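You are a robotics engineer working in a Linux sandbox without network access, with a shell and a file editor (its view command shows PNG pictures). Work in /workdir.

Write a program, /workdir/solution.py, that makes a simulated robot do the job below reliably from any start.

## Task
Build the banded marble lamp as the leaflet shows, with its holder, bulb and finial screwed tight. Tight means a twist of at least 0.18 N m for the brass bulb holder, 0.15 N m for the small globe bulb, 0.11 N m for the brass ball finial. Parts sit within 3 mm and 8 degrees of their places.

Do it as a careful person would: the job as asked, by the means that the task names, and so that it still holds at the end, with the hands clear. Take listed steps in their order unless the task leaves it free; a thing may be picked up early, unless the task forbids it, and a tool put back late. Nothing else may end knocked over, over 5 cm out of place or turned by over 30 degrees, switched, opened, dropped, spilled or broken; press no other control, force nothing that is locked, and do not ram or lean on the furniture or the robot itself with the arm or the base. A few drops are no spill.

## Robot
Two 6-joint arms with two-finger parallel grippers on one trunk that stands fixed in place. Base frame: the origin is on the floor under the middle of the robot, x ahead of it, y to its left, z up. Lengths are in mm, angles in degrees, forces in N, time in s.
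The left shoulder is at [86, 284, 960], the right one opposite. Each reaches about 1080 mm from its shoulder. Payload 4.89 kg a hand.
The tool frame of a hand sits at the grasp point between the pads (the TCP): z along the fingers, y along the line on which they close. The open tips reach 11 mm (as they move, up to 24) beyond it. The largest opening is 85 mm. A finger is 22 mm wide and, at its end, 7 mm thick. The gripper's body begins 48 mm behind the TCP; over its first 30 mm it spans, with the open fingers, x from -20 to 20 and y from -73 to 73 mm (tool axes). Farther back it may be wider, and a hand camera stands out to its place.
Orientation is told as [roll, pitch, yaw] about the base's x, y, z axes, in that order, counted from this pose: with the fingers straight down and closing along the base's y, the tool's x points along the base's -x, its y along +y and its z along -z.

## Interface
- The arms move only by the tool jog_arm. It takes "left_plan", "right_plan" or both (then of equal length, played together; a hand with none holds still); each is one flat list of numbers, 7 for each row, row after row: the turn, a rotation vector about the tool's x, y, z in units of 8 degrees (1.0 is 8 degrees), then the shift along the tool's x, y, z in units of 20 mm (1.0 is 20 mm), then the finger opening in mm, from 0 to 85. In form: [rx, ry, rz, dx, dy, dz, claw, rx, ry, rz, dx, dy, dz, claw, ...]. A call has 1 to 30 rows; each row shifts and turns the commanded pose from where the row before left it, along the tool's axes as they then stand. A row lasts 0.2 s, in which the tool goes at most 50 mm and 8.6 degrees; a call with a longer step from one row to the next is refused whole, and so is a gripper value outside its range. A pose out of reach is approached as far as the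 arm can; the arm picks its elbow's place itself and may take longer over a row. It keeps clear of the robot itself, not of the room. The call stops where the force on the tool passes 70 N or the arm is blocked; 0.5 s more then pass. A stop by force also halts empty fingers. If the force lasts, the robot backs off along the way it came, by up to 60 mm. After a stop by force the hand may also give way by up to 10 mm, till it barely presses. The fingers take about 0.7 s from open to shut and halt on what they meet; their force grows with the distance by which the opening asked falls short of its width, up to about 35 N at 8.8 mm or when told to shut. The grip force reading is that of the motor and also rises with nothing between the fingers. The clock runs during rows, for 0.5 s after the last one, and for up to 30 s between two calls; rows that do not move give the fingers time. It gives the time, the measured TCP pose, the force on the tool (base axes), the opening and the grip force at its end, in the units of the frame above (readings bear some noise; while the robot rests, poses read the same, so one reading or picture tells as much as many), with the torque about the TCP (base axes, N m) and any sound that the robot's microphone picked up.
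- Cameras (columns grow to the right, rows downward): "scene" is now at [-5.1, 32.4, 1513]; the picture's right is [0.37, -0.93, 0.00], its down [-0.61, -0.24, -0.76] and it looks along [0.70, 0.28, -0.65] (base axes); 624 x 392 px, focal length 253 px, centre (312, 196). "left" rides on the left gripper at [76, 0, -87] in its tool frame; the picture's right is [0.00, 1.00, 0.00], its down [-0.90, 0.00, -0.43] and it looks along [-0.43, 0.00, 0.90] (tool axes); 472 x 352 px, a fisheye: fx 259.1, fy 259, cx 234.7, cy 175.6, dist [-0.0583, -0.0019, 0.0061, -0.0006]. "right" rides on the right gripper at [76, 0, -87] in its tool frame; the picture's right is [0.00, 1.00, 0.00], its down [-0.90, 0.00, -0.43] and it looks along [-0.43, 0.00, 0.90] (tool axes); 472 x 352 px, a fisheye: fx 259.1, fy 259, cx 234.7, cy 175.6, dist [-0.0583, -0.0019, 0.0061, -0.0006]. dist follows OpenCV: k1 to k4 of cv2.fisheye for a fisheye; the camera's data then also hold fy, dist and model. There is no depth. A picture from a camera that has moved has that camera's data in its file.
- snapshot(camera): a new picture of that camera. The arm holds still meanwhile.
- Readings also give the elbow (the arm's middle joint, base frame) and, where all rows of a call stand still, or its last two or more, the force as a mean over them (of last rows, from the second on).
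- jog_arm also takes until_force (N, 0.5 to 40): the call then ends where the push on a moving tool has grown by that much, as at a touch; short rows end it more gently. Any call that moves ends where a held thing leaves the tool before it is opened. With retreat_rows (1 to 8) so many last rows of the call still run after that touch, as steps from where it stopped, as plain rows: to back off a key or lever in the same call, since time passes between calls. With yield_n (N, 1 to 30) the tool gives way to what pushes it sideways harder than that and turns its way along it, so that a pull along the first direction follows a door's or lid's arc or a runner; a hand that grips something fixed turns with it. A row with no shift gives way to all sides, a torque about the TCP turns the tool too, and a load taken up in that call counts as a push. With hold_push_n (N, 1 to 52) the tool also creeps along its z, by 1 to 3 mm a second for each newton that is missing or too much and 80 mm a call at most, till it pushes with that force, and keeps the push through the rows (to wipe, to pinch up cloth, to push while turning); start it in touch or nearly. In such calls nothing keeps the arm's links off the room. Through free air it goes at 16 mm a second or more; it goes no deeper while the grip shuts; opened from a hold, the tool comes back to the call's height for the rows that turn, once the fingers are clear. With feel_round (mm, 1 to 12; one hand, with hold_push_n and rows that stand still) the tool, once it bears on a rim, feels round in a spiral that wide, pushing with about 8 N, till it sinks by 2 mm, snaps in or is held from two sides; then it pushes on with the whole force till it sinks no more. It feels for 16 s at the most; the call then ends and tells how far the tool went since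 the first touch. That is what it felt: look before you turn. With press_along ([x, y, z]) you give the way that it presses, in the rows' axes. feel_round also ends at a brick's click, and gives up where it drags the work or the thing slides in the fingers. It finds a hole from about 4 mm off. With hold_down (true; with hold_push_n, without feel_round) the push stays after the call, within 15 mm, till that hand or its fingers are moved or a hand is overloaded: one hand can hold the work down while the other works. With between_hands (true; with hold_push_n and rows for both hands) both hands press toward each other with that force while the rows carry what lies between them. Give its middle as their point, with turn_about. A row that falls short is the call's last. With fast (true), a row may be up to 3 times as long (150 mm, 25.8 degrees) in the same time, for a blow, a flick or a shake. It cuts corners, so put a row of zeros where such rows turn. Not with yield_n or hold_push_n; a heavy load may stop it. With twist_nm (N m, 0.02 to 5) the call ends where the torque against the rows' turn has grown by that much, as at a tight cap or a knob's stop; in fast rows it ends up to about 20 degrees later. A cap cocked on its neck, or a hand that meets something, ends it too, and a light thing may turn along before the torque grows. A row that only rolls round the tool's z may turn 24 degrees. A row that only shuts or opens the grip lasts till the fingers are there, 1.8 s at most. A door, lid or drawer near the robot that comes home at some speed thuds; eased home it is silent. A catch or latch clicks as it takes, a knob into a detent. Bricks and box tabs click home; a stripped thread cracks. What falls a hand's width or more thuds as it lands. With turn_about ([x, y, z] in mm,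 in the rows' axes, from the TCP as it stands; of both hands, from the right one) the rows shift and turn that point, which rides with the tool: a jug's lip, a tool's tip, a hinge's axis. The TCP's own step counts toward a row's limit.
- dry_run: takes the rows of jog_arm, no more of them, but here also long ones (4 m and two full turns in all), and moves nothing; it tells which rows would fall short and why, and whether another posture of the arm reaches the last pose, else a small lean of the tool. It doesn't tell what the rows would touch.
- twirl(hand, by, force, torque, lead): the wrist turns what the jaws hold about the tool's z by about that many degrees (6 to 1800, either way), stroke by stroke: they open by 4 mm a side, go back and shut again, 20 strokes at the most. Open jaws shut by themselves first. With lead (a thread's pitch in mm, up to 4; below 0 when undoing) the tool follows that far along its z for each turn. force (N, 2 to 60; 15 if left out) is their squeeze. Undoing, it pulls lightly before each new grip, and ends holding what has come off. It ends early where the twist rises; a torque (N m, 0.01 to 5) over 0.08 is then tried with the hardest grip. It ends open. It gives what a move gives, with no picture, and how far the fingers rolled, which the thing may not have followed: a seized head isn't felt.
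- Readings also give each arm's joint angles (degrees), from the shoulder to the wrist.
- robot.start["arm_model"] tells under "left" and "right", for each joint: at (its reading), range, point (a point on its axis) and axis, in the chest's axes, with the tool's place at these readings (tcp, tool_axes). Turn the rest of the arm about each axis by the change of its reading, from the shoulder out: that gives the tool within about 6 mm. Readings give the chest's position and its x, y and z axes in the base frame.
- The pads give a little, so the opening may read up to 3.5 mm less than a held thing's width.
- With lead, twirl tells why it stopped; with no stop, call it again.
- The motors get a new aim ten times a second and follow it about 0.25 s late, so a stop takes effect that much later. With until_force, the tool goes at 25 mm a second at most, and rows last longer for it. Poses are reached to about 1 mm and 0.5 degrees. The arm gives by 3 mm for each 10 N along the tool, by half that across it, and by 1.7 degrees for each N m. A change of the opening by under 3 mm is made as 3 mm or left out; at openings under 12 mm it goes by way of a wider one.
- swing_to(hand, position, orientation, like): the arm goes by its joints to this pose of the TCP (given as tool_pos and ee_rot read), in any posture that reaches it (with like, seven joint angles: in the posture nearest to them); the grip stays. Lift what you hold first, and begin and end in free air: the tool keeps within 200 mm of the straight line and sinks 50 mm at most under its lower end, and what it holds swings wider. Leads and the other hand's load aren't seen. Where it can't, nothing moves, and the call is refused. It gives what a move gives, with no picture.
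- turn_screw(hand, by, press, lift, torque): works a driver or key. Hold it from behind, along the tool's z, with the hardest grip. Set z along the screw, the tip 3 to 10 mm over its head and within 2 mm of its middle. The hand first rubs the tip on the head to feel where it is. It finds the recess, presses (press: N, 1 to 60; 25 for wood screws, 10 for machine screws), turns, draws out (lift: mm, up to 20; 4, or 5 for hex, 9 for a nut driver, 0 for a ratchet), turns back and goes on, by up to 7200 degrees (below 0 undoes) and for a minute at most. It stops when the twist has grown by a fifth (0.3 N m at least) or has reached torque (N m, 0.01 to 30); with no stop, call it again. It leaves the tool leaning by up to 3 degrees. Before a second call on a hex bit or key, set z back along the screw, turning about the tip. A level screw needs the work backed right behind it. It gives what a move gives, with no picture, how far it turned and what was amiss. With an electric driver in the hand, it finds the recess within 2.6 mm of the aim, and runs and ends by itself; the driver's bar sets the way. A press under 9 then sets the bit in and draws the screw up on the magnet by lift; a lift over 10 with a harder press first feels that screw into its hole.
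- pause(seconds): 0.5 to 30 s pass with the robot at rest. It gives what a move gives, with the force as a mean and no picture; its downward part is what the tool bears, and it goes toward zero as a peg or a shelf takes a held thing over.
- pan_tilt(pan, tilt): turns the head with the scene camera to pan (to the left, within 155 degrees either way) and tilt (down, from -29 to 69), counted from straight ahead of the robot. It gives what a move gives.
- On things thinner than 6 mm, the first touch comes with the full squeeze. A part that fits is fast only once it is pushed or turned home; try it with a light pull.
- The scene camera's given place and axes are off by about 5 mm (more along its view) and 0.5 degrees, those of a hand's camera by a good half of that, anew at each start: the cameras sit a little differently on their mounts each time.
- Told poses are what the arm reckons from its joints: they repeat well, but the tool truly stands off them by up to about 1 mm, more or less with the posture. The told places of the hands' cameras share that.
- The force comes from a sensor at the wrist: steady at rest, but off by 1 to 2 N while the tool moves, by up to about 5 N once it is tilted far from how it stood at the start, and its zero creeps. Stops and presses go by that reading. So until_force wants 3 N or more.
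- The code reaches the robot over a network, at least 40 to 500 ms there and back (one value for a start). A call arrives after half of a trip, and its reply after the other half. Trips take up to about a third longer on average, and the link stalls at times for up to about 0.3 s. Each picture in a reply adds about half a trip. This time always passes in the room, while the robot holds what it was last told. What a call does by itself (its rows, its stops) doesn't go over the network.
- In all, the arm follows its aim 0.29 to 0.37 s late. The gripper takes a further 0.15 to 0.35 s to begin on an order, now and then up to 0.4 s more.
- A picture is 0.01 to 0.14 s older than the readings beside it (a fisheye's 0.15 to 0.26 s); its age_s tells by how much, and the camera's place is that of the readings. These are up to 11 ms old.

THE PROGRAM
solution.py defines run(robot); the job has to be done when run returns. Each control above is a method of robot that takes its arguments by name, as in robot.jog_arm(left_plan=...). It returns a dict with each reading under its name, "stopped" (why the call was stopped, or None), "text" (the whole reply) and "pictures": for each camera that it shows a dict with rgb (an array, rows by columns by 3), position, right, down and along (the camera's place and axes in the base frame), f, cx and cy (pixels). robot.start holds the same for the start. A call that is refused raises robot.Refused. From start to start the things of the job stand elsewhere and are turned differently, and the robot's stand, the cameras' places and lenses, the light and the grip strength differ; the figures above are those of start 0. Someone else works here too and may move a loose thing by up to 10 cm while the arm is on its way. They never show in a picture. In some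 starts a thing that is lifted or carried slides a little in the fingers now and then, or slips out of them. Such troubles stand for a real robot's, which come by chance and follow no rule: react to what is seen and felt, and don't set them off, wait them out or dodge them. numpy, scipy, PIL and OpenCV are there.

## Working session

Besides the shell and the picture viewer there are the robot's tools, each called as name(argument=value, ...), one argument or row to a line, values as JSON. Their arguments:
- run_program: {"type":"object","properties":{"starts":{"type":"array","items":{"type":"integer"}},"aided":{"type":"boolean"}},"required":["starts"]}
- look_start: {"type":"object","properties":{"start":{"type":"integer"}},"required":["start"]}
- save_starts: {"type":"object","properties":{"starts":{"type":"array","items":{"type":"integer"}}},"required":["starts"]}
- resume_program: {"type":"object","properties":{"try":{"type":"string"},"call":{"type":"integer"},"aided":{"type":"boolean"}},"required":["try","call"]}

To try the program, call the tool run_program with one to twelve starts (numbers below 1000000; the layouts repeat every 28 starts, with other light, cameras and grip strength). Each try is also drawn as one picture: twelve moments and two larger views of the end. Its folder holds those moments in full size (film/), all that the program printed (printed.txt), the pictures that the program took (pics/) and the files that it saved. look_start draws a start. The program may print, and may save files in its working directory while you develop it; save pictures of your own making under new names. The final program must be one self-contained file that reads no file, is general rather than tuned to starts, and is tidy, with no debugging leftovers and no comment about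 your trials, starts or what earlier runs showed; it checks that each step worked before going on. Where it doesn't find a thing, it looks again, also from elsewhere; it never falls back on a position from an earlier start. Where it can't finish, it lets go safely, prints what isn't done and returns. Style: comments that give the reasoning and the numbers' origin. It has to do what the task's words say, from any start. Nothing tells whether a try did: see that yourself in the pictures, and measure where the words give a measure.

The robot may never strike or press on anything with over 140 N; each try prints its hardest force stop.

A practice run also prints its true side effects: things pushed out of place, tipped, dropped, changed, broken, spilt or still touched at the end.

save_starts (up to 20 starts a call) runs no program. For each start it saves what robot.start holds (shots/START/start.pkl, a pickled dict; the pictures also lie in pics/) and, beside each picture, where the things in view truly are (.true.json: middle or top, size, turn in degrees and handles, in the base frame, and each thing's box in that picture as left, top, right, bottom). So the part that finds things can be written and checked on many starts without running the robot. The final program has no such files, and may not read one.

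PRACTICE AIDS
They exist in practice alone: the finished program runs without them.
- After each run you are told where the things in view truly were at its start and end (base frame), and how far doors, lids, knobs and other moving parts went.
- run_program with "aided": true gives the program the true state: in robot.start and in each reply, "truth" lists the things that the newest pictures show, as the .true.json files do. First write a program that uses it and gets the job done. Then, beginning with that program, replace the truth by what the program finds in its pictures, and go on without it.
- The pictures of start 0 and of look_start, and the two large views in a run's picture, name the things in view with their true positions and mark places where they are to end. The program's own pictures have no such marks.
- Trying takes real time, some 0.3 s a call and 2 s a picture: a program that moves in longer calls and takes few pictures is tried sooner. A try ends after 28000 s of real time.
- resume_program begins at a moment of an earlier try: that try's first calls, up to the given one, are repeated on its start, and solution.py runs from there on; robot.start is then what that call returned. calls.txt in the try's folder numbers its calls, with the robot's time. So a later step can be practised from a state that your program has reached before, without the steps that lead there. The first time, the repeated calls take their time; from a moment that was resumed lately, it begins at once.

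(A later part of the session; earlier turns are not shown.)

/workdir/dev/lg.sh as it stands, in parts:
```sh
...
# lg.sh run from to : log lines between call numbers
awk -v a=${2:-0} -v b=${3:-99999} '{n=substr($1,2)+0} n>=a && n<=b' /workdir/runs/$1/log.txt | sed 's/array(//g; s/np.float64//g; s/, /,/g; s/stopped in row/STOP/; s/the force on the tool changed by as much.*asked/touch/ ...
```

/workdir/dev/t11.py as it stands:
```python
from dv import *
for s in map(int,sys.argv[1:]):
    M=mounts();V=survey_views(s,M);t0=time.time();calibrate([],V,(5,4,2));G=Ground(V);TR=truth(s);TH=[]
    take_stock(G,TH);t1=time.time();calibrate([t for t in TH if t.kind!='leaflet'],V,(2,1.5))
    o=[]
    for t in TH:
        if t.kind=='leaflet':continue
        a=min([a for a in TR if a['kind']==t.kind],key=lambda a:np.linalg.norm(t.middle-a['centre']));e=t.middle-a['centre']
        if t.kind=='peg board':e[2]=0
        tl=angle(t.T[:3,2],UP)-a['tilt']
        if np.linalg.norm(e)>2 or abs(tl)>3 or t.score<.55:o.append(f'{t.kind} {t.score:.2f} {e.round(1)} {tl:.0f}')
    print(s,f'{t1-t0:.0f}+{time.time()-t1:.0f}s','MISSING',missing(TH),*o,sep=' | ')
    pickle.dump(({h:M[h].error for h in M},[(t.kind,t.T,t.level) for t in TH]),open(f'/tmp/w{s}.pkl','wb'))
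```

View /workdir/start0/pics/000_scene.png

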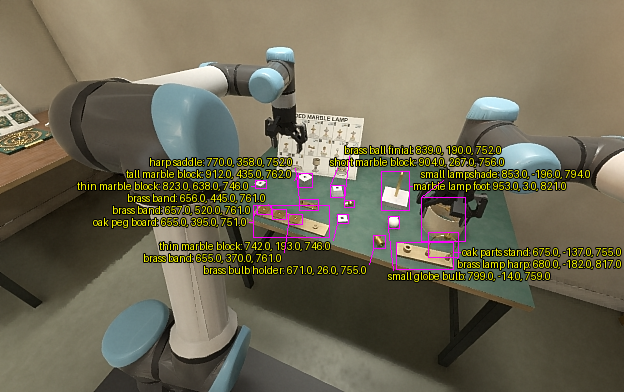

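```bash
cd /workdir; (for r in 013 014 015; do grep -v "jog_a.*[0-9]  \[" runs/${r}_start0/log.txt | grep -v time_s | cut -c1-190 | sed 's/stopped in row/STOP/; s/the force on the tool changed by.*/touch/' ; done) | head -75; grep twirl runs/016_start0/log.txt | cut -c1-700
```

```text
[251 794s] CKPT 10 bulb cpu 1
[251 794s] TROUBLE no grip on the bulb is free
[251 794s] Traceback (most recent call last):
  File "solution.py", line 1834, in build
    self.advance(STEPS[len(self.lamp) - 1])
    ~~~~~~~~~~~~^^^^^^^^^^^^^^^^^^^^^^^^^^^
  File "solution.py", line 1890, in g
    try: r=f(s,*a,**k)
           ~^^^^^^^^^^
  File "solution.py", line 1787, in advance
    self.make_room(step, parts)
    ~~~~~~~~~~~~~~^^^^^^^^^^^^^
  File "solution.py", line 1798, in make_room
    raise Trouble(f'no grip on the {step.kind} is free')
<run_path>.Trouble: no grip on the bulb is free

During handling of the above exception, another exception occurred:

Traceback (most recent call last):
  File "solution.py", line 1916, in run
    try: MAIN(j)
         ~~~~^^^
  File "solution.py", line 1937, in MAIN
    j.build()
    ~~~~~~~^^
  File "solution.py", line 1838, in build
    self.recover()
    ~~~~~~~~~~~~^^
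  File "solution.py", line 1935, in rec
    def rec(s): raise SystemExit
                ^^^^^^^^^^^^^^^^
SystemExit

[251 794s] CKPT 10 bulb cpu 1
[251 794s] PICK bulb left lean 0 w 45 [666.8 -78.3 787.9]
[255 811s]     look
[255 811s]   confirm bulb 1 moved [ 0.2 -0.   0. ] [-0.   0.  -2.8] sup 0.81 err [-0.   0.6 -0.1] tilt 0/0 yaw 24.4 
[257 815s]     jog_a l 6 {'until_force': 5.0} [667.1, -79.3, 814.1] [0.0, 0.1, -56.6] F [-0.6, 0.5, -0.2] T [-0.06, -0.09, 0.03] w 59.6  
[259 819s]     jog_a l 5 {'until_force': 25} [666.7, -78.6, 836.3] [-0.1, 0.1, -56.6] F [-0.8, 1.0, -1.3] T [-0.15, -0.14, 0.01] w 44.4  
[260 821s] MATE bulb
[262 825s]     look
[262 825s]   held moved [ 1.3 -0.7 -0.1] [-1.3 -2.5  0. ] sup 0.63 0.84 err [ 0.1 -0.1 -0.1] tilt 3/0 yaw 24.1
[262 825s]   confirm foot 10 moved [ 0.2 -0.  -0. ] [-0. -0.  0.] sup 0.7 err [-0.3  0.4  0.5] tilt 0/0 yaw 0.1 err [-0.4  0.4 -0. ] tilt 0/0 yaw 6.1
[266 832s]     jog_a l 4 {'until_force': 5.0} [708.8, 60.1, 981.4] [0.0, 2.0, -28.9] F [1.8, -0.1, -0.1] T [-0.09, -0.19, 0.01] w 44.4  
[266 832s]   reached 179.21458634655778
[267 851s]     twirl l 0 {'hand': 'left', 'by': 270, 'force': 15, 'torque': 0.22, 'lead': 2.8} [709.2, 60.5, 979.7] [-2.8, -0.1, -119.1] F [-0.2, 0.9, -0.5] T [-0.15, -0.04, 0.01] w 64.4  {'
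[268 851s]     look
[269 880s]     twirl l 0 {'hand': 'left', 'by': 270, 'force': 15, 'torque': 0.22, 'lead': 2.8} [709.0, 60.4, 978.7] [-0.5, 2.8, -29.0] F [-0.2, 0.8, -0.8] T [-0.13, -0.03, 0.02] w 64.4  {'fi
[270 880s]     look
[271 901s]     twirl l 0 {'hand': 'left', 'by': 270, 'force': 15, 'torque': 0.22, 'lead': 2.8} [709.4, 60.1, 977.3] [-3.0, -0.4, -119.1] F [-0.5, 1.2, -1.0] T [-0.17, -0.07, 0.02] w 64.4  {'
[272 901s]     look
[273 932s]     twirl l 0 {'hand': 'left', 'by': 270, 'force': 15, 'torque': 0.22, 'lead': 2.8} [709.1, 60.3, 975.8] [-0.7, 2.9, -29.1] F [-0.3, 0.7, -1.0] T [-0.09, -0.03, 0.02] w 64.4  {'fi
[274 932s]     look
[275 950s]     twirl l 0 {'hand': 'left', 'by': 270, 'force': 15, 'torque': 0.22, 'lead': 2.8} [709.4, 59.7, 975.2] [-3.4, -0.2, -109.0] F [-0.2, 1.0, -0.8] T [-0.13, -0.03, 0.02] w 64.4 the
[276 950s]     look
[278 954s]     look
[281 963s]     look
[283 971s]     look
[283 971s] Traceback (most recent call last):
  File "solution.py", line 1916, in run
    try: MAIN(j)
         ~~~~^^^
  File "solution.py", line 1937, in MAIN
    j.build()
    ~~~~~~~^^
  File "solution.py", line 1834, in build
    self.advance(STEPS[len(self.lamp) - 1])
    ~~~~~~~~~~~~^^^^^^^^^^^^^^^^^^^^^^^^^^^
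  File "solution.py", line 1890, in g
    try: r=f(s,*a,**k)
           ~^^^^^^^^^^
  File "solution.py", line 1786, in advance
    if not any(self.begin(step, part, regrips) for regrips in range(3) for part in parts):
           ~~~^^^^^^^^^^^^^^^^^^^^^^^^^^^^^^^^^^^^^^^^^^^^^^^^^^^^^^^^^^^^^^^^^^^^^^^^^^^
  File "solution.py", line 1786, in <genexpr>
[363 1334s]     twirl l 0 {'hand': 'left', 'by': 900, 'force': 15, 'torque': 0.16, 'lead': 1.0} [708.9, 58.9, 1054.7] [0.0, 0.3, 11.4] F [0.3, 0.5, -0.5] T [-0.08, 0.04, 0.02] w 38.0 the twist at the wrist rose to the torque asked for {'fingers rolled': 230.0, 'strokes': 4}
```

```bash
cd /workdir/dev; (python3 t11.py 0 1 2 3 4 5 & python3 t11.py 6 7 8 9 10 11; wait)
```

```text
6 | 21+1s | MISSING | [] | bulb 0.50 [ 0.9 -0.2 -0.7] -0
7 | 18+1s | MISSING | []
8 | 17+1s | MISSING | []
9 | 16+1s | MISSING | []
10 | 16+1s | MISSING | [] | bulb 0.64 [-0.6 -0.1 -1.8] -4
11 | 14+1s | MISSING | [] | saddle 0.73 [ 0.6  0.1 -5. ] -7
0 | 22+1s | MISSING | []
1 | 19+1s | MISSING | [] | bulb 0.69 [ 1.  -0.2 -1.3] -6
2 | 18+1s | MISSING | []
3 | 17+1s | MISSING | []
4 | 15+1s | MISSING | [] | saddle 0.69 [-1.4  1.5  0.4] 1
5 | 14+1s | MISSING | [] | saddle 0.68 [-1.3 -1.6  0.8] 0 | band 0.59 [-1.3 -1.6  0. ] 0
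```

```bash
cd /workdir; grep '^\[' runs/015_start0/log.txt | cut -c1-175 | sed 's/stopped in row/STOP/; s/the force on the tool changed by.*/touch/; s/, /,/g' | head -120
```

```text
[283 0s] PICK finial left lean 5 w 27 [838.2 190.4 752.2]
[284 978s]     jog_a l 30  [795.7,179.7,1046.3] [6.5,-15.4,96.5] F [-0.6,0.5,-0.8] T [-0.05,-0.06,0.02] w 41.6  
[285 983s]     jog_a l 18  [843.5,181.0,823.0] [-0.3,-18.9,121.4] F [-0.9,0.7,-1.1] T [-0.05,-0.11,0.0] w 41.6  
[286 983s]     look
[286 983s]   confirm finial 1 moved [ 0.4  0.3 -0. ] [0.  0.  1.6] sup 0.59 err [0.1 0.9 0.2] tilt 83/83 yaw -0.2 
[287 985s]     jog_a l 3  [844.9,181.2,795.1] [0.3,-18.5,122.8] F [-1.1,1.0,-1.2] T [-0.1,-0.14,0.03] w 41.6  
[288 988s]     jog_a l 6 {'until_force': 5.0} [845.6,182.0,767.9] [-0.3,-18.9,122.9] F [-0.7,1.0,-0.8] T [-0.09,-0.11,0.05] w 41.6  
[289 989s]     jog_a l 3  [845.6,181.9,768.2] [-0.3,-18.9,122.9] F [-0.7,0.6,-0.5] T [-0.05,-0.1,0.05] w 26.0  
[290 991s]     jog_a l 5 {'until_force': 25} [845.3,182.0,790.1] [-0.3,-18.9,122.9] F [-0.7,1.1,-2.3] T [-0.07,-0.06,0.04] w 26.0  
[291 993s]     jog_a l 4  [845.7,182.2,822.9] [0.1,-18.8,122.8] F [-0.5,0.9,-1.9] T [-0.06,-0.06,0.02] w 26.0  
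[291 993s] PUT [810. 230. 740.] [0. 0. 1.]
[292 999s]     jog_a l 26  [809.0,244.7,828.5] [-0.3,64.2,95.2] F [0.6,0.6,-0.4] T [-0.06,0.1,-0.12] w 26.0  
[293 999s]     look
[293 999s]   held moved [-0.2  0.2 -0.3] [ 0.  0. -0.] sup 0.78 0.83 err [ 0.2 -0.3  0.3] tilt 0/1 yaw -0.5
[294 1002s]     jog_a l 4  [808.7,243.3,784.7] [0.0,64.2,95.9] F [0.1,0.7,0.3] T [0.05,0.07,-0.05] w 26.0  
[295 1004s]     jog_a l 7 {'until_force': 5.0} [808.7,244.1,773.8] [-0.1,64.2,95.8] F [0.7,1.0,1.2] T [-0.01,0.1,-0.11] w 26.0 STOP 7 (left hand): the force 
[296 1006s]     jog_a l 3  [808.7,244.0,773.8] [-0.1,64.2,95.8] F [0.5,1.2,0.7] T [-0.02,0.12,-0.13] w 41.6  
[297 1008s]     jog_a l 6  [808.7,243.9,828.9] [-0.1,64.2,95.8] F [0.7,0.9,-0.2] T [-0.11,0.1,-0.13] w 41.6  
[298 1008s]     look
[298 1008s]   confirm finial 1 moved [-0.1 -0.  -0. ] [0.  0.  3.2] sup 0.66 err [-0.1 -0.  -0.1] tilt 0/0 yaw 2.0 
[298 1008s] CKPT 11 harp cpu 1
[299 1014s]     jog_a l 22  [500.0,501.5,1098.8] [-0.3,-0.2,0.1] F [-0.1,1.1,-1.1] T [-0.16,-0.02,0.04] w 41.6  
[300 1021s]     jog_a r 30  [679.6,-182.9,887.8] [0.0,-0.2,-89.6] F [-0.6,-0.9,0.5] T [0.14,-0.1,0.03] w 44.4  
[301 1022s]     jog_a r 2  [679.6,-182.9,888.0] [0.0,-0.2,-89.6] F [-0.5,-1.0,0.4] T [0.15,-0.08,0.03] w 44.4  
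[302 1025s]     jog_a r 3  [679.6,-182.9,888.0] [0.0,-0.2,-90.0] F [-0.3,-1.3,0.5] T [0.19,-0.06,0.01] w 85.2  
[303 1025s]     look
[304 1032s]     jog_a r 29  [680.9,-181.6,888.7] [0.2,-0.3,89.9] F [-0.5,-1.2,0.0] T [0.21,-0.09,0.01] w 85.2  
[305 1032s]     look
[305 1032s]   confirm harp 1 moved [ 0.   0.1 -0. ] [ 0.  0. -0.] sup 0.66 err [0.3 0.6 0. ] tilt 2/2 yaw -0.0 
[305 1032s] PICK harp left lean 0 w 21 [ 680.3 -182.4  817. ]
[306 1038s]     jog_a r 20  [500.4,-500.1,1100.1] [0.1,-0.4,0.1] F [-0.1,-1.0,0.1] T [0.15,-0.04,0.0] w 85.2  
[307 1045s]     jog_a l 29  [682.3,-182.9,929.4] [-2.3,-0.5,-108.9] F [-0.3,1.2,-0.6] T [-0.18,-0.03,0.03] w 35.6  
[308 1045s]     look
[308 1045s]   confirm harp 1 moved [0.6 1.5 0. ] [ 0.6 -0.5 -0.5] sup 0.66 err [0.4 1.3 0.1] tilt 2/2 yaw -0.5 
[309 1048s]     jog_a l 3  [683.4,-182.7,903.4] [-1.9,-0.3,-109.6] F [-0.4,0.6,-1.1] T [-0.09,-0.05,0.04] w 35.6  
[310 1050s]     jog_a l 6 {'until_force': 5.0} [682.3,-182.9,876.7] [-1.9,-0.3,-109.6] F [-0.5,0.9,0.0] T [-0.13,-0.06,0.03] w 35.6  
[311 1052s]     jog_a l 3  [682.3,-182.9,876.8] [-1.9,-0.3,-109.5] F [-0.7,1.0,0.2] T [-0.14,-0.08,0.05] w 21.6  
[312 1054s]     jog_a l 5 {'until_force': 25} [681.8,-182.9,898.8] [-1.9,-0.3,-109.6] F [-0.3,0.2,-2.0] T [-0.01,-0.02,0.02] w 21.6  
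[313 1056s]     jog_a l 4  [681.8,-182.8,931.9] [-1.9,-0.3,-109.6] F [-0.3,0.5,-1.7] T [-0.08,-0.05,0.02] w 21.6  
[313 1056s] MATE harp
[314 1061s]     jog_a l 24  [708.7,60.7,1050.0] [0.2,0.1,-24.0] F [-0.6,0.4,-2.0] T [-0.03,-0.08,0.02] w 21.6  
[315 1061s]     look
[315 1061s]   held moved [ 0.8 -0.2 -0.5] [-0.2 -0.3  0. ] sup 0.74 0.78 err [-0.1 -0.  -0.2] tilt 0/1 yaw -1.0
[315 1061s]   confirm foot 11 moved [-0.1 -0.4 -0. ] [-0.   0.   0.2] sup 0.78 err [-0.6  0.   0.5] tilt 0/0 yaw 0.3 err [-0.6  0.  -0.1] tilt 0/0 yaw 44.3
[316 1064s]     jog_a l 2  [708.6,59.7,1051.9] [-0.2,0.4,-23.5] F [-0.1,0.9,-1.8] T [-0.12,-0.01,0.03] w 21.6  
[317 1065s]     jog_a l 2  [708.4,59.8,1040.8] [0.2,0.0,-24.0] F [-0.4,0.7,-0.9] T [-0.08,-0.07,0.04] w 21.6  
[318 1066s]     jog_a l 2  [708.4,59.9,1037.3] [0.2,0.1,-23.5] F [-0.6,0.7,-1.1] T [-0.1,-0.06,0.05] w 21.6  
[319 1069s]     jog_a l 6 {'until_force': 5.0} [708.8,59.9,1014.7] [0.1,0.1,-23.7] F [1.0,1.3,0.2] T [-0.13,-0.11,0.03] w 21.6 STOP 6 (left hand): the force 
[319 1069s]   reached 149.4973240255124
[320 1069s]     look
[321 1071s]     jog_a l 3  [708.8,59.9,1014.6] [0.1,0.1,-23.6] F [-0.3,0.6,-0.3] T [-0.09,-0.04,0.04] w 35.6  
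[322 1074s]     jog_a l 6  [708.3,59.8,1069.9] [0.1,0.1,-23.6] F [-0.5,0.9,-0.6] T [-0.13,-0.06,0.03] w 35.6  
[323 1074s]     look
[323 1074s]   confirm foot 12 moved [-0.1 -0.3  0. ] [ 0.   0.  -0.5] sup 0.71 err [-0.6 -0.3  0.5] tilt 0/0 yaw -0.2 err [-0.6  0.7 -0. ] tilt 0/1 yaw -1.2
[323 1074s] CKPT 12 shade cpu 3
[323 1074s] PICK shade right lean 0 w 2 [ 853.2 -195.6  794. ]
[324 1080s]     jog_a l 22  [499.8,499.7,1101.1] [0.0,0.1,0.0] F [0.0,0.4,-1.1] T [-0.08,0.0,0.02] w 35.6  
[325 1086s]     jog_a r 23  [828.8,-124.4,907.7] [-0.1,0.2,19.0] F [-0.9,-1.1,0.8] T [0.18,-0.16,0.01] w 24.4  
[326 1086s]     look
[326 1086s]   confirm shade 1 moved [-0.5  0.1  0. ] [-0.  -0.   2.5] sup 0.7 err [-0.3  0.5  0. ] tilt 0/0 yaw -28.4 
[327 1089s]     jog_a r 3  [825.3,-125.9,881.5] [-0.1,-0.3,21.6] F [-0.5,-0.7,0.0] T [0.13,-0.11,0.03] w 24.4  
[328 1091s]     jog_a r 6 {'until_force': 5.0} [825.1,-125.5,853.3] [0.4,0.2,21.6] F [-0.6,-1.1,0.0] T [0.18,-0.12,0.02] w 24.4  
[329 1093s]     jog_a r 3  [825.1,-125.5,853.4] [0.3,0.2,21.7] F [0.0,-1.5,0.4] T [0.16,-0.08,0.04] w 4.8  
[330 1095s]     jog_a r 5 {'until_force': 25} [824.9,-125.5,874.8] [0.5,0.2,21.6] F [-0.4,-0.7,-0.9] T [0.18,-0.07,0.0] w 4.8  
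[331 1097s]     jog_a r 4  [824.8,-125.6,907.9] [0.5,0.2,21.6] F [-0.6,-0.8,-1.3] T [0.19,-0.08,0.0] w 4.8  
[331 1097s] MATE shade
[332 1104s]     jog_a r 30  [725.8,-67.0,1157.8] [0.2,-0.1,90.2] F [-0.1,-1.1,-0.6] T [0.18,-0.02,0.02] w 4.8  
[333 1110s]     jog_a r 23  [672.0,-5.0,1052.3] [0.2,0.5,150.7] F [-0.6,-0.9,-0.2] T [0.1,-0.08,0.0] w 4.8  
[334 1110s]     look
[334 1110s]   held moved [-0.2 -2.1 -0.4] [-0.7  0.4 -1.5] sup 0.38 0.72 err [-0.1  0.9 -0.6] tilt 1/0 yaw -28.8
[334 1110s]   confirm foot 12 moved [ 0.8 -0.4 -0. ] [ 0.  -0.  -0.3] sup 0.58 err [ 0.1 -0.7  0.5] tilt 0/0 yaw -0.5 err [ 0.1  0.3 -0. ] tilt 0/1 yaw -1.5
[335 1112s]     jog_a r 2  [673.3,-5.7,1052.2] [-0.8,-0.1,151.9] F [-0.5,-0.9,-0.2] T [0.1,-0.07,0.0] w 4.8  
[336 1114s]     jog_a r 2  [673.5,-5.6,1040.9] [-0.8,-0.1,151.9] F [-0.6,-0.6,-0.3] T [0.08,-0.1,0.01] w 4.8  
[337 1115s]     jog_a r 2  [673.5,-5.7,1037.7] [-1.1,0.2,152.4] F [-0.3,-0.7,-0.4] T [0.07,-0.05,0.01] w 4.8  
[338 1118s]     jog_a r 6 {'until_force': 5.0} [674.3,-5.0,1016.6] [-1.7,0.3,152.4] F [-0.5,-1.4,0.5] T [0.2,-0.12,0.0] w 4.8 STOP 6 (right hand): the force 
[338 1118s]   reached 165.14383125294705
[339 1118s]     look
[340 1120s]     jog_a r 3  [674.0,-5.1,1016.5] [-1.3,0.0,152.4] F [-0.3,-1.3,0.3] T [0.21,-0.09,0.01] w 24.0  
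[341 1122s]     jog_a r 6  [673.5,-6.6,1071.7] [-1.3,0.0,152.4] F [-0.9,-1.2,0.0] T [0.19,-0.16,0.0] w 24.0  
[342 1122s]     look
[342 1122s]   confirm foot 13 moved [-0.2  0.5 -0. ] [ 0.  -0.  -0.3] sup 0.6 err [-0.  -0.2  0.5] tilt 0/0 yaw -0.8 err [-0.1  0.8 -0. ] tilt 0/1 yaw -28.8
[342 1122s] CKPT 13 finial cpu 5
[342 1122s] PICK finial left lean 0 w 27 [809.9 230.  759.9]
[343 1131s]     jog_a r 30  [528.8,-411.8,1096.6] [0.0,-0.1,26.7] F [-0.5,-0.9,0.0] T [0.15,-0.07,-0.01] w 24.0  
[344 1134s]     jog_a r 10  [498.2,-498.5,1101.8] [-0.1,0.1,0.1] F [-0.8,-0.8,-0.1] T [0.14,-0.11,-0.01] w 24.0  
[345 1141s]     jog_a l 30  [770.3,263.1,867.5] [-0.3,-0.2,-123.4] F [-0.6,0.3,-0.3] T [-0.05,-0.08,0.0] w 41.6  
[346 1144s]     jog_a l 8  [809.4,230.0,834.4] [-0.2,0.1,-141.0] F [-0.5,0.7,-0.6] T [-0.1,-0.05,0.01] w 41.6  
[347 1144s]     look
[347 1144s]   confirm finial 1 moved [-0.2  0.6 -0. ] [-0.  -0.   2.1] sup 0.63 err [-0.2  0.6 -0.1] tilt 0/0 yaw 4.1 
[348 1146s]     jog_a l 3  [809.3,229.7,808.2] [0.2,-0.1,-138.9] F [-0.5,0.8,-1.2] T [-0.14,-0.07,0.02] w 41.6  
[349 1148s]     jog_a l 6 {'until_force': 5.0} [809.9,230.9,780.6] [0.2,-0.1,-138.9] F [-0.1,0.3,-0.6] T [-0.05,0.01,0.04] w 41.6  
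[350 1150s]     jog_a l 3  [810.2,231.0,781.0] [-0.1,0.1,-138.9] F [-0.4,0.2,-0.7] T [-0.08,-0.08,0.03] w 25.6  
[351 1152s]     jog_a l 5 {'until_force': 25} [809.8,231.1,802.8] [-0.2,0.0,-138.9] F [-0.6,0.1,-1.7] T [-0.02,-0.07,0.01] w 25.6  
[352 1154s]     jog_a l 4  [810.3,231.5,836.1] [-0.2,0.0,-138.9] F [-1.2,0.9,-1.7] T [-0.14,-0.17,0.03] w 25.6  
[352 1154s] MATE finial
[353 1161s]     jog_a l 30  [729.4,48.9,1078.5] [0.1,-0.1,-30.1] F [-0.8,1.1,-1.8] T [-0.18,-0.1,0.02] w 25.6  
[354 1162s]     jog_a l 4  [729.5,49.1,1078.6] [0.1,-0.1,-30.2] F [-0.7,1.2,-1.8] T [-0.19,-0.1,0.03] w 25.6  
[355 1162s]     look
[355 1162s]   held moved [ 0.4 -0.3  0.4] [-0.  0. -0.] sup 0.71 0.79 err [-0.8  0.7  0.3] tilt 0/0 yaw 3.8
[355 1162s]   confirm foot 13 moved [-0.7 -0.4  0. ] [ 0.  -0.   0.8] sup 0.72 err [-0.8 -0.6  0.5] tilt 0/0 yaw -0.0 err [-0.8  0.3 -0. ] tilt 0/1 yaw -28.0
[356 1165s]     jog_a l 3  [707.2,58.9,1078.2] [0.1,-0.1,-29.0] F [-0.3,0.2,-1.2] T [-0.02,-0.02,0.02] w 25.6  
[357 1166s]     jog_a l 2  [706.7,60.1,1068.8] [-0.3,0.2,-28.5] F [-0.4,0.4,-1.5] T [-0.06,-0.03,0.01] w 25.6  
[358 1168s]     jog_a l 2  [708.7,59.3,1064.1] [0.1,-0.1,-29.0] F [-0.3,0.6,-0.7] T [-0.1,-0.01,0.03] w 25.6  
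[359 1170s]     jog_a l 3 {'until_force': 5.0} [708.2,59.6,1055.6] [0.2,-0.1,-29.0] F [-0.7,0.9,-0.1] T [-0.08,-0.07,0.03] w 25.6 STOP 3 (left hand): the for
[359 1170s]   reached 275.42378693634464
[360 1234s]     twirl l 0 {'hand': 'left','by': 1800,'force': 15,'torque': 0.16,'lead': 1.0} [708.8,60.1,1054.5] [-0.4,-0.4,-169.7] F [-0.3,0.5,-0.5] T [-0.09,-0.03
[361 1298s]     twirl l 0 {'hand': 'left','by': 1800,'force': 15,'torque': 0.16,'lead': 1.0} [709.5,58.3,1054.7] [-0.3,-0.1,-169.1] F [-0.1,0.8,-0.7] T [-0.12,0.0,
[361 1298s] TROUBLE the finial does not come tight
[361 1298s] Traceback (most recent call last):
```

```bash
cd /workdir; grep -n -B12 -A6 "TROUBLE" runs/011_start22/log.txt | cut -c1-200 | sed 's/, /,/g' | head -70; grep -h TROUBLE runs/0{09,10,11}_*/log.txt | cut -c1-150; grep "twirl" runs/01[2-9]*/log.txt | grep -o "twirl . 0.*" | sed 's/F \[.*w / w /' | cut -c1-260 | tail -12
```

```text
257-[185 466s] CKPT 8 saddle cpu 35
258-[185 466s] PICK saddle left lean 0 w 32 [820.2 393.6 752. ]
259-[186 472s]     jog_a l 18  [820.8,393.3,820.1] [0.0,0.1,147.5] F [0.3,-0.1,0.0] T [0.0,0.04,0.01] w 46.0  
260-[187 472s]     look
261-[187 472s]   confirm saddle 1 moved [ 0.4  0.2 -0. ] [ 0.  -0.   0.1] sup 0.76 err [ 0.6 -0.3  0. ] tilt 0/0 yaw 0.6 
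262-[188 473s]     jog_a l 3  [820.7,393.0,792.9] [0.0,0.1,147.5] F [0.6,0.0,0.5] T [-0.01,0.09,0.0] w 46.0  
263-[189 476s]     jog_a l 6 {'until_force': 5.0} [820.5,393.8,765.2] [0.0,0.1,147.5] F [0.5,0.0,0.5] T [-0.01,0.08,0.01] w 46.0  
264-[190 477s]     jog_a l 3  [820.3,394.5,764.9] [0.3,-0.1,147.5] F [0.2,0.5,0.2] T [-0.03,0.02,0.0] w 31.9  
265-[191 479s]     jog_a l 5 {'until_force': 25} [820.1,394.4,786.4] [0.3,-0.2,147.5] F [0.5,-0.3,-1.0] T [0.02,0.06,0.0] w 31.9  
266-[192 481s]     jog_a l 4  [820.1,394.5,819.8] [0.3,-0.2,147.5] F [0.6,0.3,-1.1] T [-0.04,0.08,-0.01] w 31.9  
267-[192 481s] MATE saddle
268-[193 484s]     jog_a l 18  [745.6,117.8,924.6] [-0.3,-0.6,100.0] F [0.3,0.2,0.2] T [-0.03,0.05,0.0] w 0.0 stopped in row 13 (left hand): the held thing left the tool; the commanded  {'hear
269:[193 484s] TROUBLE the left arm was stopped: stopped in row 13 (left hand): the held thing left the tool; the commanded pose is now the measured one
270-[193 484s] CKPT 8  cpu 35
271-[194 486s]     jog_a l 3  [745.2,117.9,924.7] [-0.2,-0.5,99.9] F [0.4,0.3,0.0] T [-0.05,0.05,0.0] w 20.1  
272-[195 492s]     jog_a l 25  [699.3,659.0,1041.2] [0.0,-0.2,0.0] F [0.4,-0.2,0.6] T [0.03,0.03,-0.01] w 20.1  
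273-[196 494s]     jog_a l 3  [699.3,658.9,1041.2] [0.0,-0.2,0.0] F [0.1,0.0,0.2] T [-0.01,-0.01,-0.01] w 85.1  
274-[197 494s]     look
275-[198 498s]     jog_a l 15  [800.6,620.6,1039.3] [-0.1,-10.0,-69.7] F [-0.5,-0.2,0.2] T [0.03,-0.07,0.0] w 85.1  
[38 119s] TROUBLE the stand is not seen where it was
[54 206s] TROUBLE the bulb does not go on
[50 198s] TROUBLE the bulb does not go on
[108 362s] TROUBLE the short block does not go on
[66 202s] TROUBLE the short block does not go on
[86 275s] TROUBLE the short block does not go on
[81 256s] TROUBLE the short block does not go on
[80 209s] TROUBLE the foot is not seen where it was
[193 484s] TROUBLE the left arm was stopped: stopped in row 13 (left hand): the held thing left the tool; the commanded pose is now the measured one
[134 346s] TROUBLE no grip on the thin block is free
[163 420s] TROUBLE no grip on the thin block is free
[191 494s] TROUBLE no grip on the thin block is free
[219 568s] TROUBLE no grip on the thin block is free
twirl r 0 {'hand': 'right', 'by': 360, 'force': 15, 'torque': 0.27, 'lead': 1.5} [709.9, 61.1, 942.4] [-0.7, 2.0, 30.5]  w 44.4  {'fingers rolled': 360.0, 'strokes': 4}
twirl r 0 {'hand': 'right', 'by': 360, 'force': 15, 'torque': 0.27, 'lead': 1.5} [709.2, 60.9, 941.2] [-1.1, 2.2, 30.5]  w 44.4  {'fingers rolled': 360.0, 'strokes': 4}
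twirl r 0 {'hand': 'right', 'by': 360, 'force': 15, 'torque': 0.27, 'lead': 1.5} [709.5, 61.0, 940.7] [-0.4, 2.3, 40.8]  w 44.4 the twist at the wrist rose to the torque asked for {'fingers rolled': 152.0, 'strokes': 4}
twirl l 0 {'hand': 'left', 'by': 270, 'force': 15, 'torque': 0.22, 'lead': 2.8} [709.2, 60.5, 979.7] [-2.8, -0.1, -119.1]  w 64.4  {'fingers rolled': 270.0, 'strokes': 3}
twirl l 0 {'hand': 'left', 'by': 270, 'force': 15, 'torque': 0.22, 'lead': 2.8} [709.0, 60.4, 978.7] [-0.5, 2.8, -29.0]  w 64.4  {'fingers rolled': 270.0, 'strokes': 3}
twirl l 0 {'hand': 'left', 'by': 270, 'force': 15, 'torque': 0.22, 'lead': 2.8} [709.4, 60.1, 977.3] [-3.0, -0.4, -119.1]  w 64.4  {'fingers rolled': 270.0, 'strokes': 3}
twirl l 0 {'hand': 'left', 'by': 270, 'force': 15, 'torque': 0.22, 'lead': 2.8} [709.1, 60.3, 975.8] [-0.7, 2.9, -29.1]  w 64.4  {'fingers rolled': 270.0, 'strokes': 3}
twirl l 0 {'hand': 'left', 'by': 270, 'force': 15, 'torque': 0.22, 'lead': 2.8} [709.4, 59.7, 975.2] [-3.4, -0.2, -109.0]  w 64.4 the twist at the wrist rose to the torque asked for {'fingers rolled': 99.0, 'strokes': 3}
twirl l 0 {'hand': 'left', 'by': 1800, 'force': 15, 'torque': 0.16, 'lead': 1.0} [708.8, 60.1, 1054.5] [-0.4, -0.4, -169.7]  w 38.4  {'fingers rolled': 1040.0, 'strokes': 7}
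twirl l 0 {'hand': 'left', 'by': 1800, 'force': 15, 'torque': 0.16, 'lead': 1.0} [709.5, 58.3, 1054.7] [-0.3, -0.1, -169.1]  w 38.4  {'fingers rolled': 900.0, 'strokes': 6}
twirl l 0 {'hand': 'left', 'by': 900, 'force': 15, 'torque': 0.16, 'lead': 1.0} [708.9, 58.9, 1054.7] [0.0, 0.3, 11.4]  w 38.0 the twist at the wrist rose to the torque asked for {'fingers rolled': 230.0, 'strokes': 4}
twirl l 0 {'hand': 'left', 'by': 900, 'force': 15, 'torque': 0.16, 'lead': 1.0} [709.2, 59.1, 1054.5] [0.2, 0.5, 11.3]  w 38.4 the twist at the wrist rose to the torque asked for {'fingers rolled': 230.0, 'strokes': 4}
```

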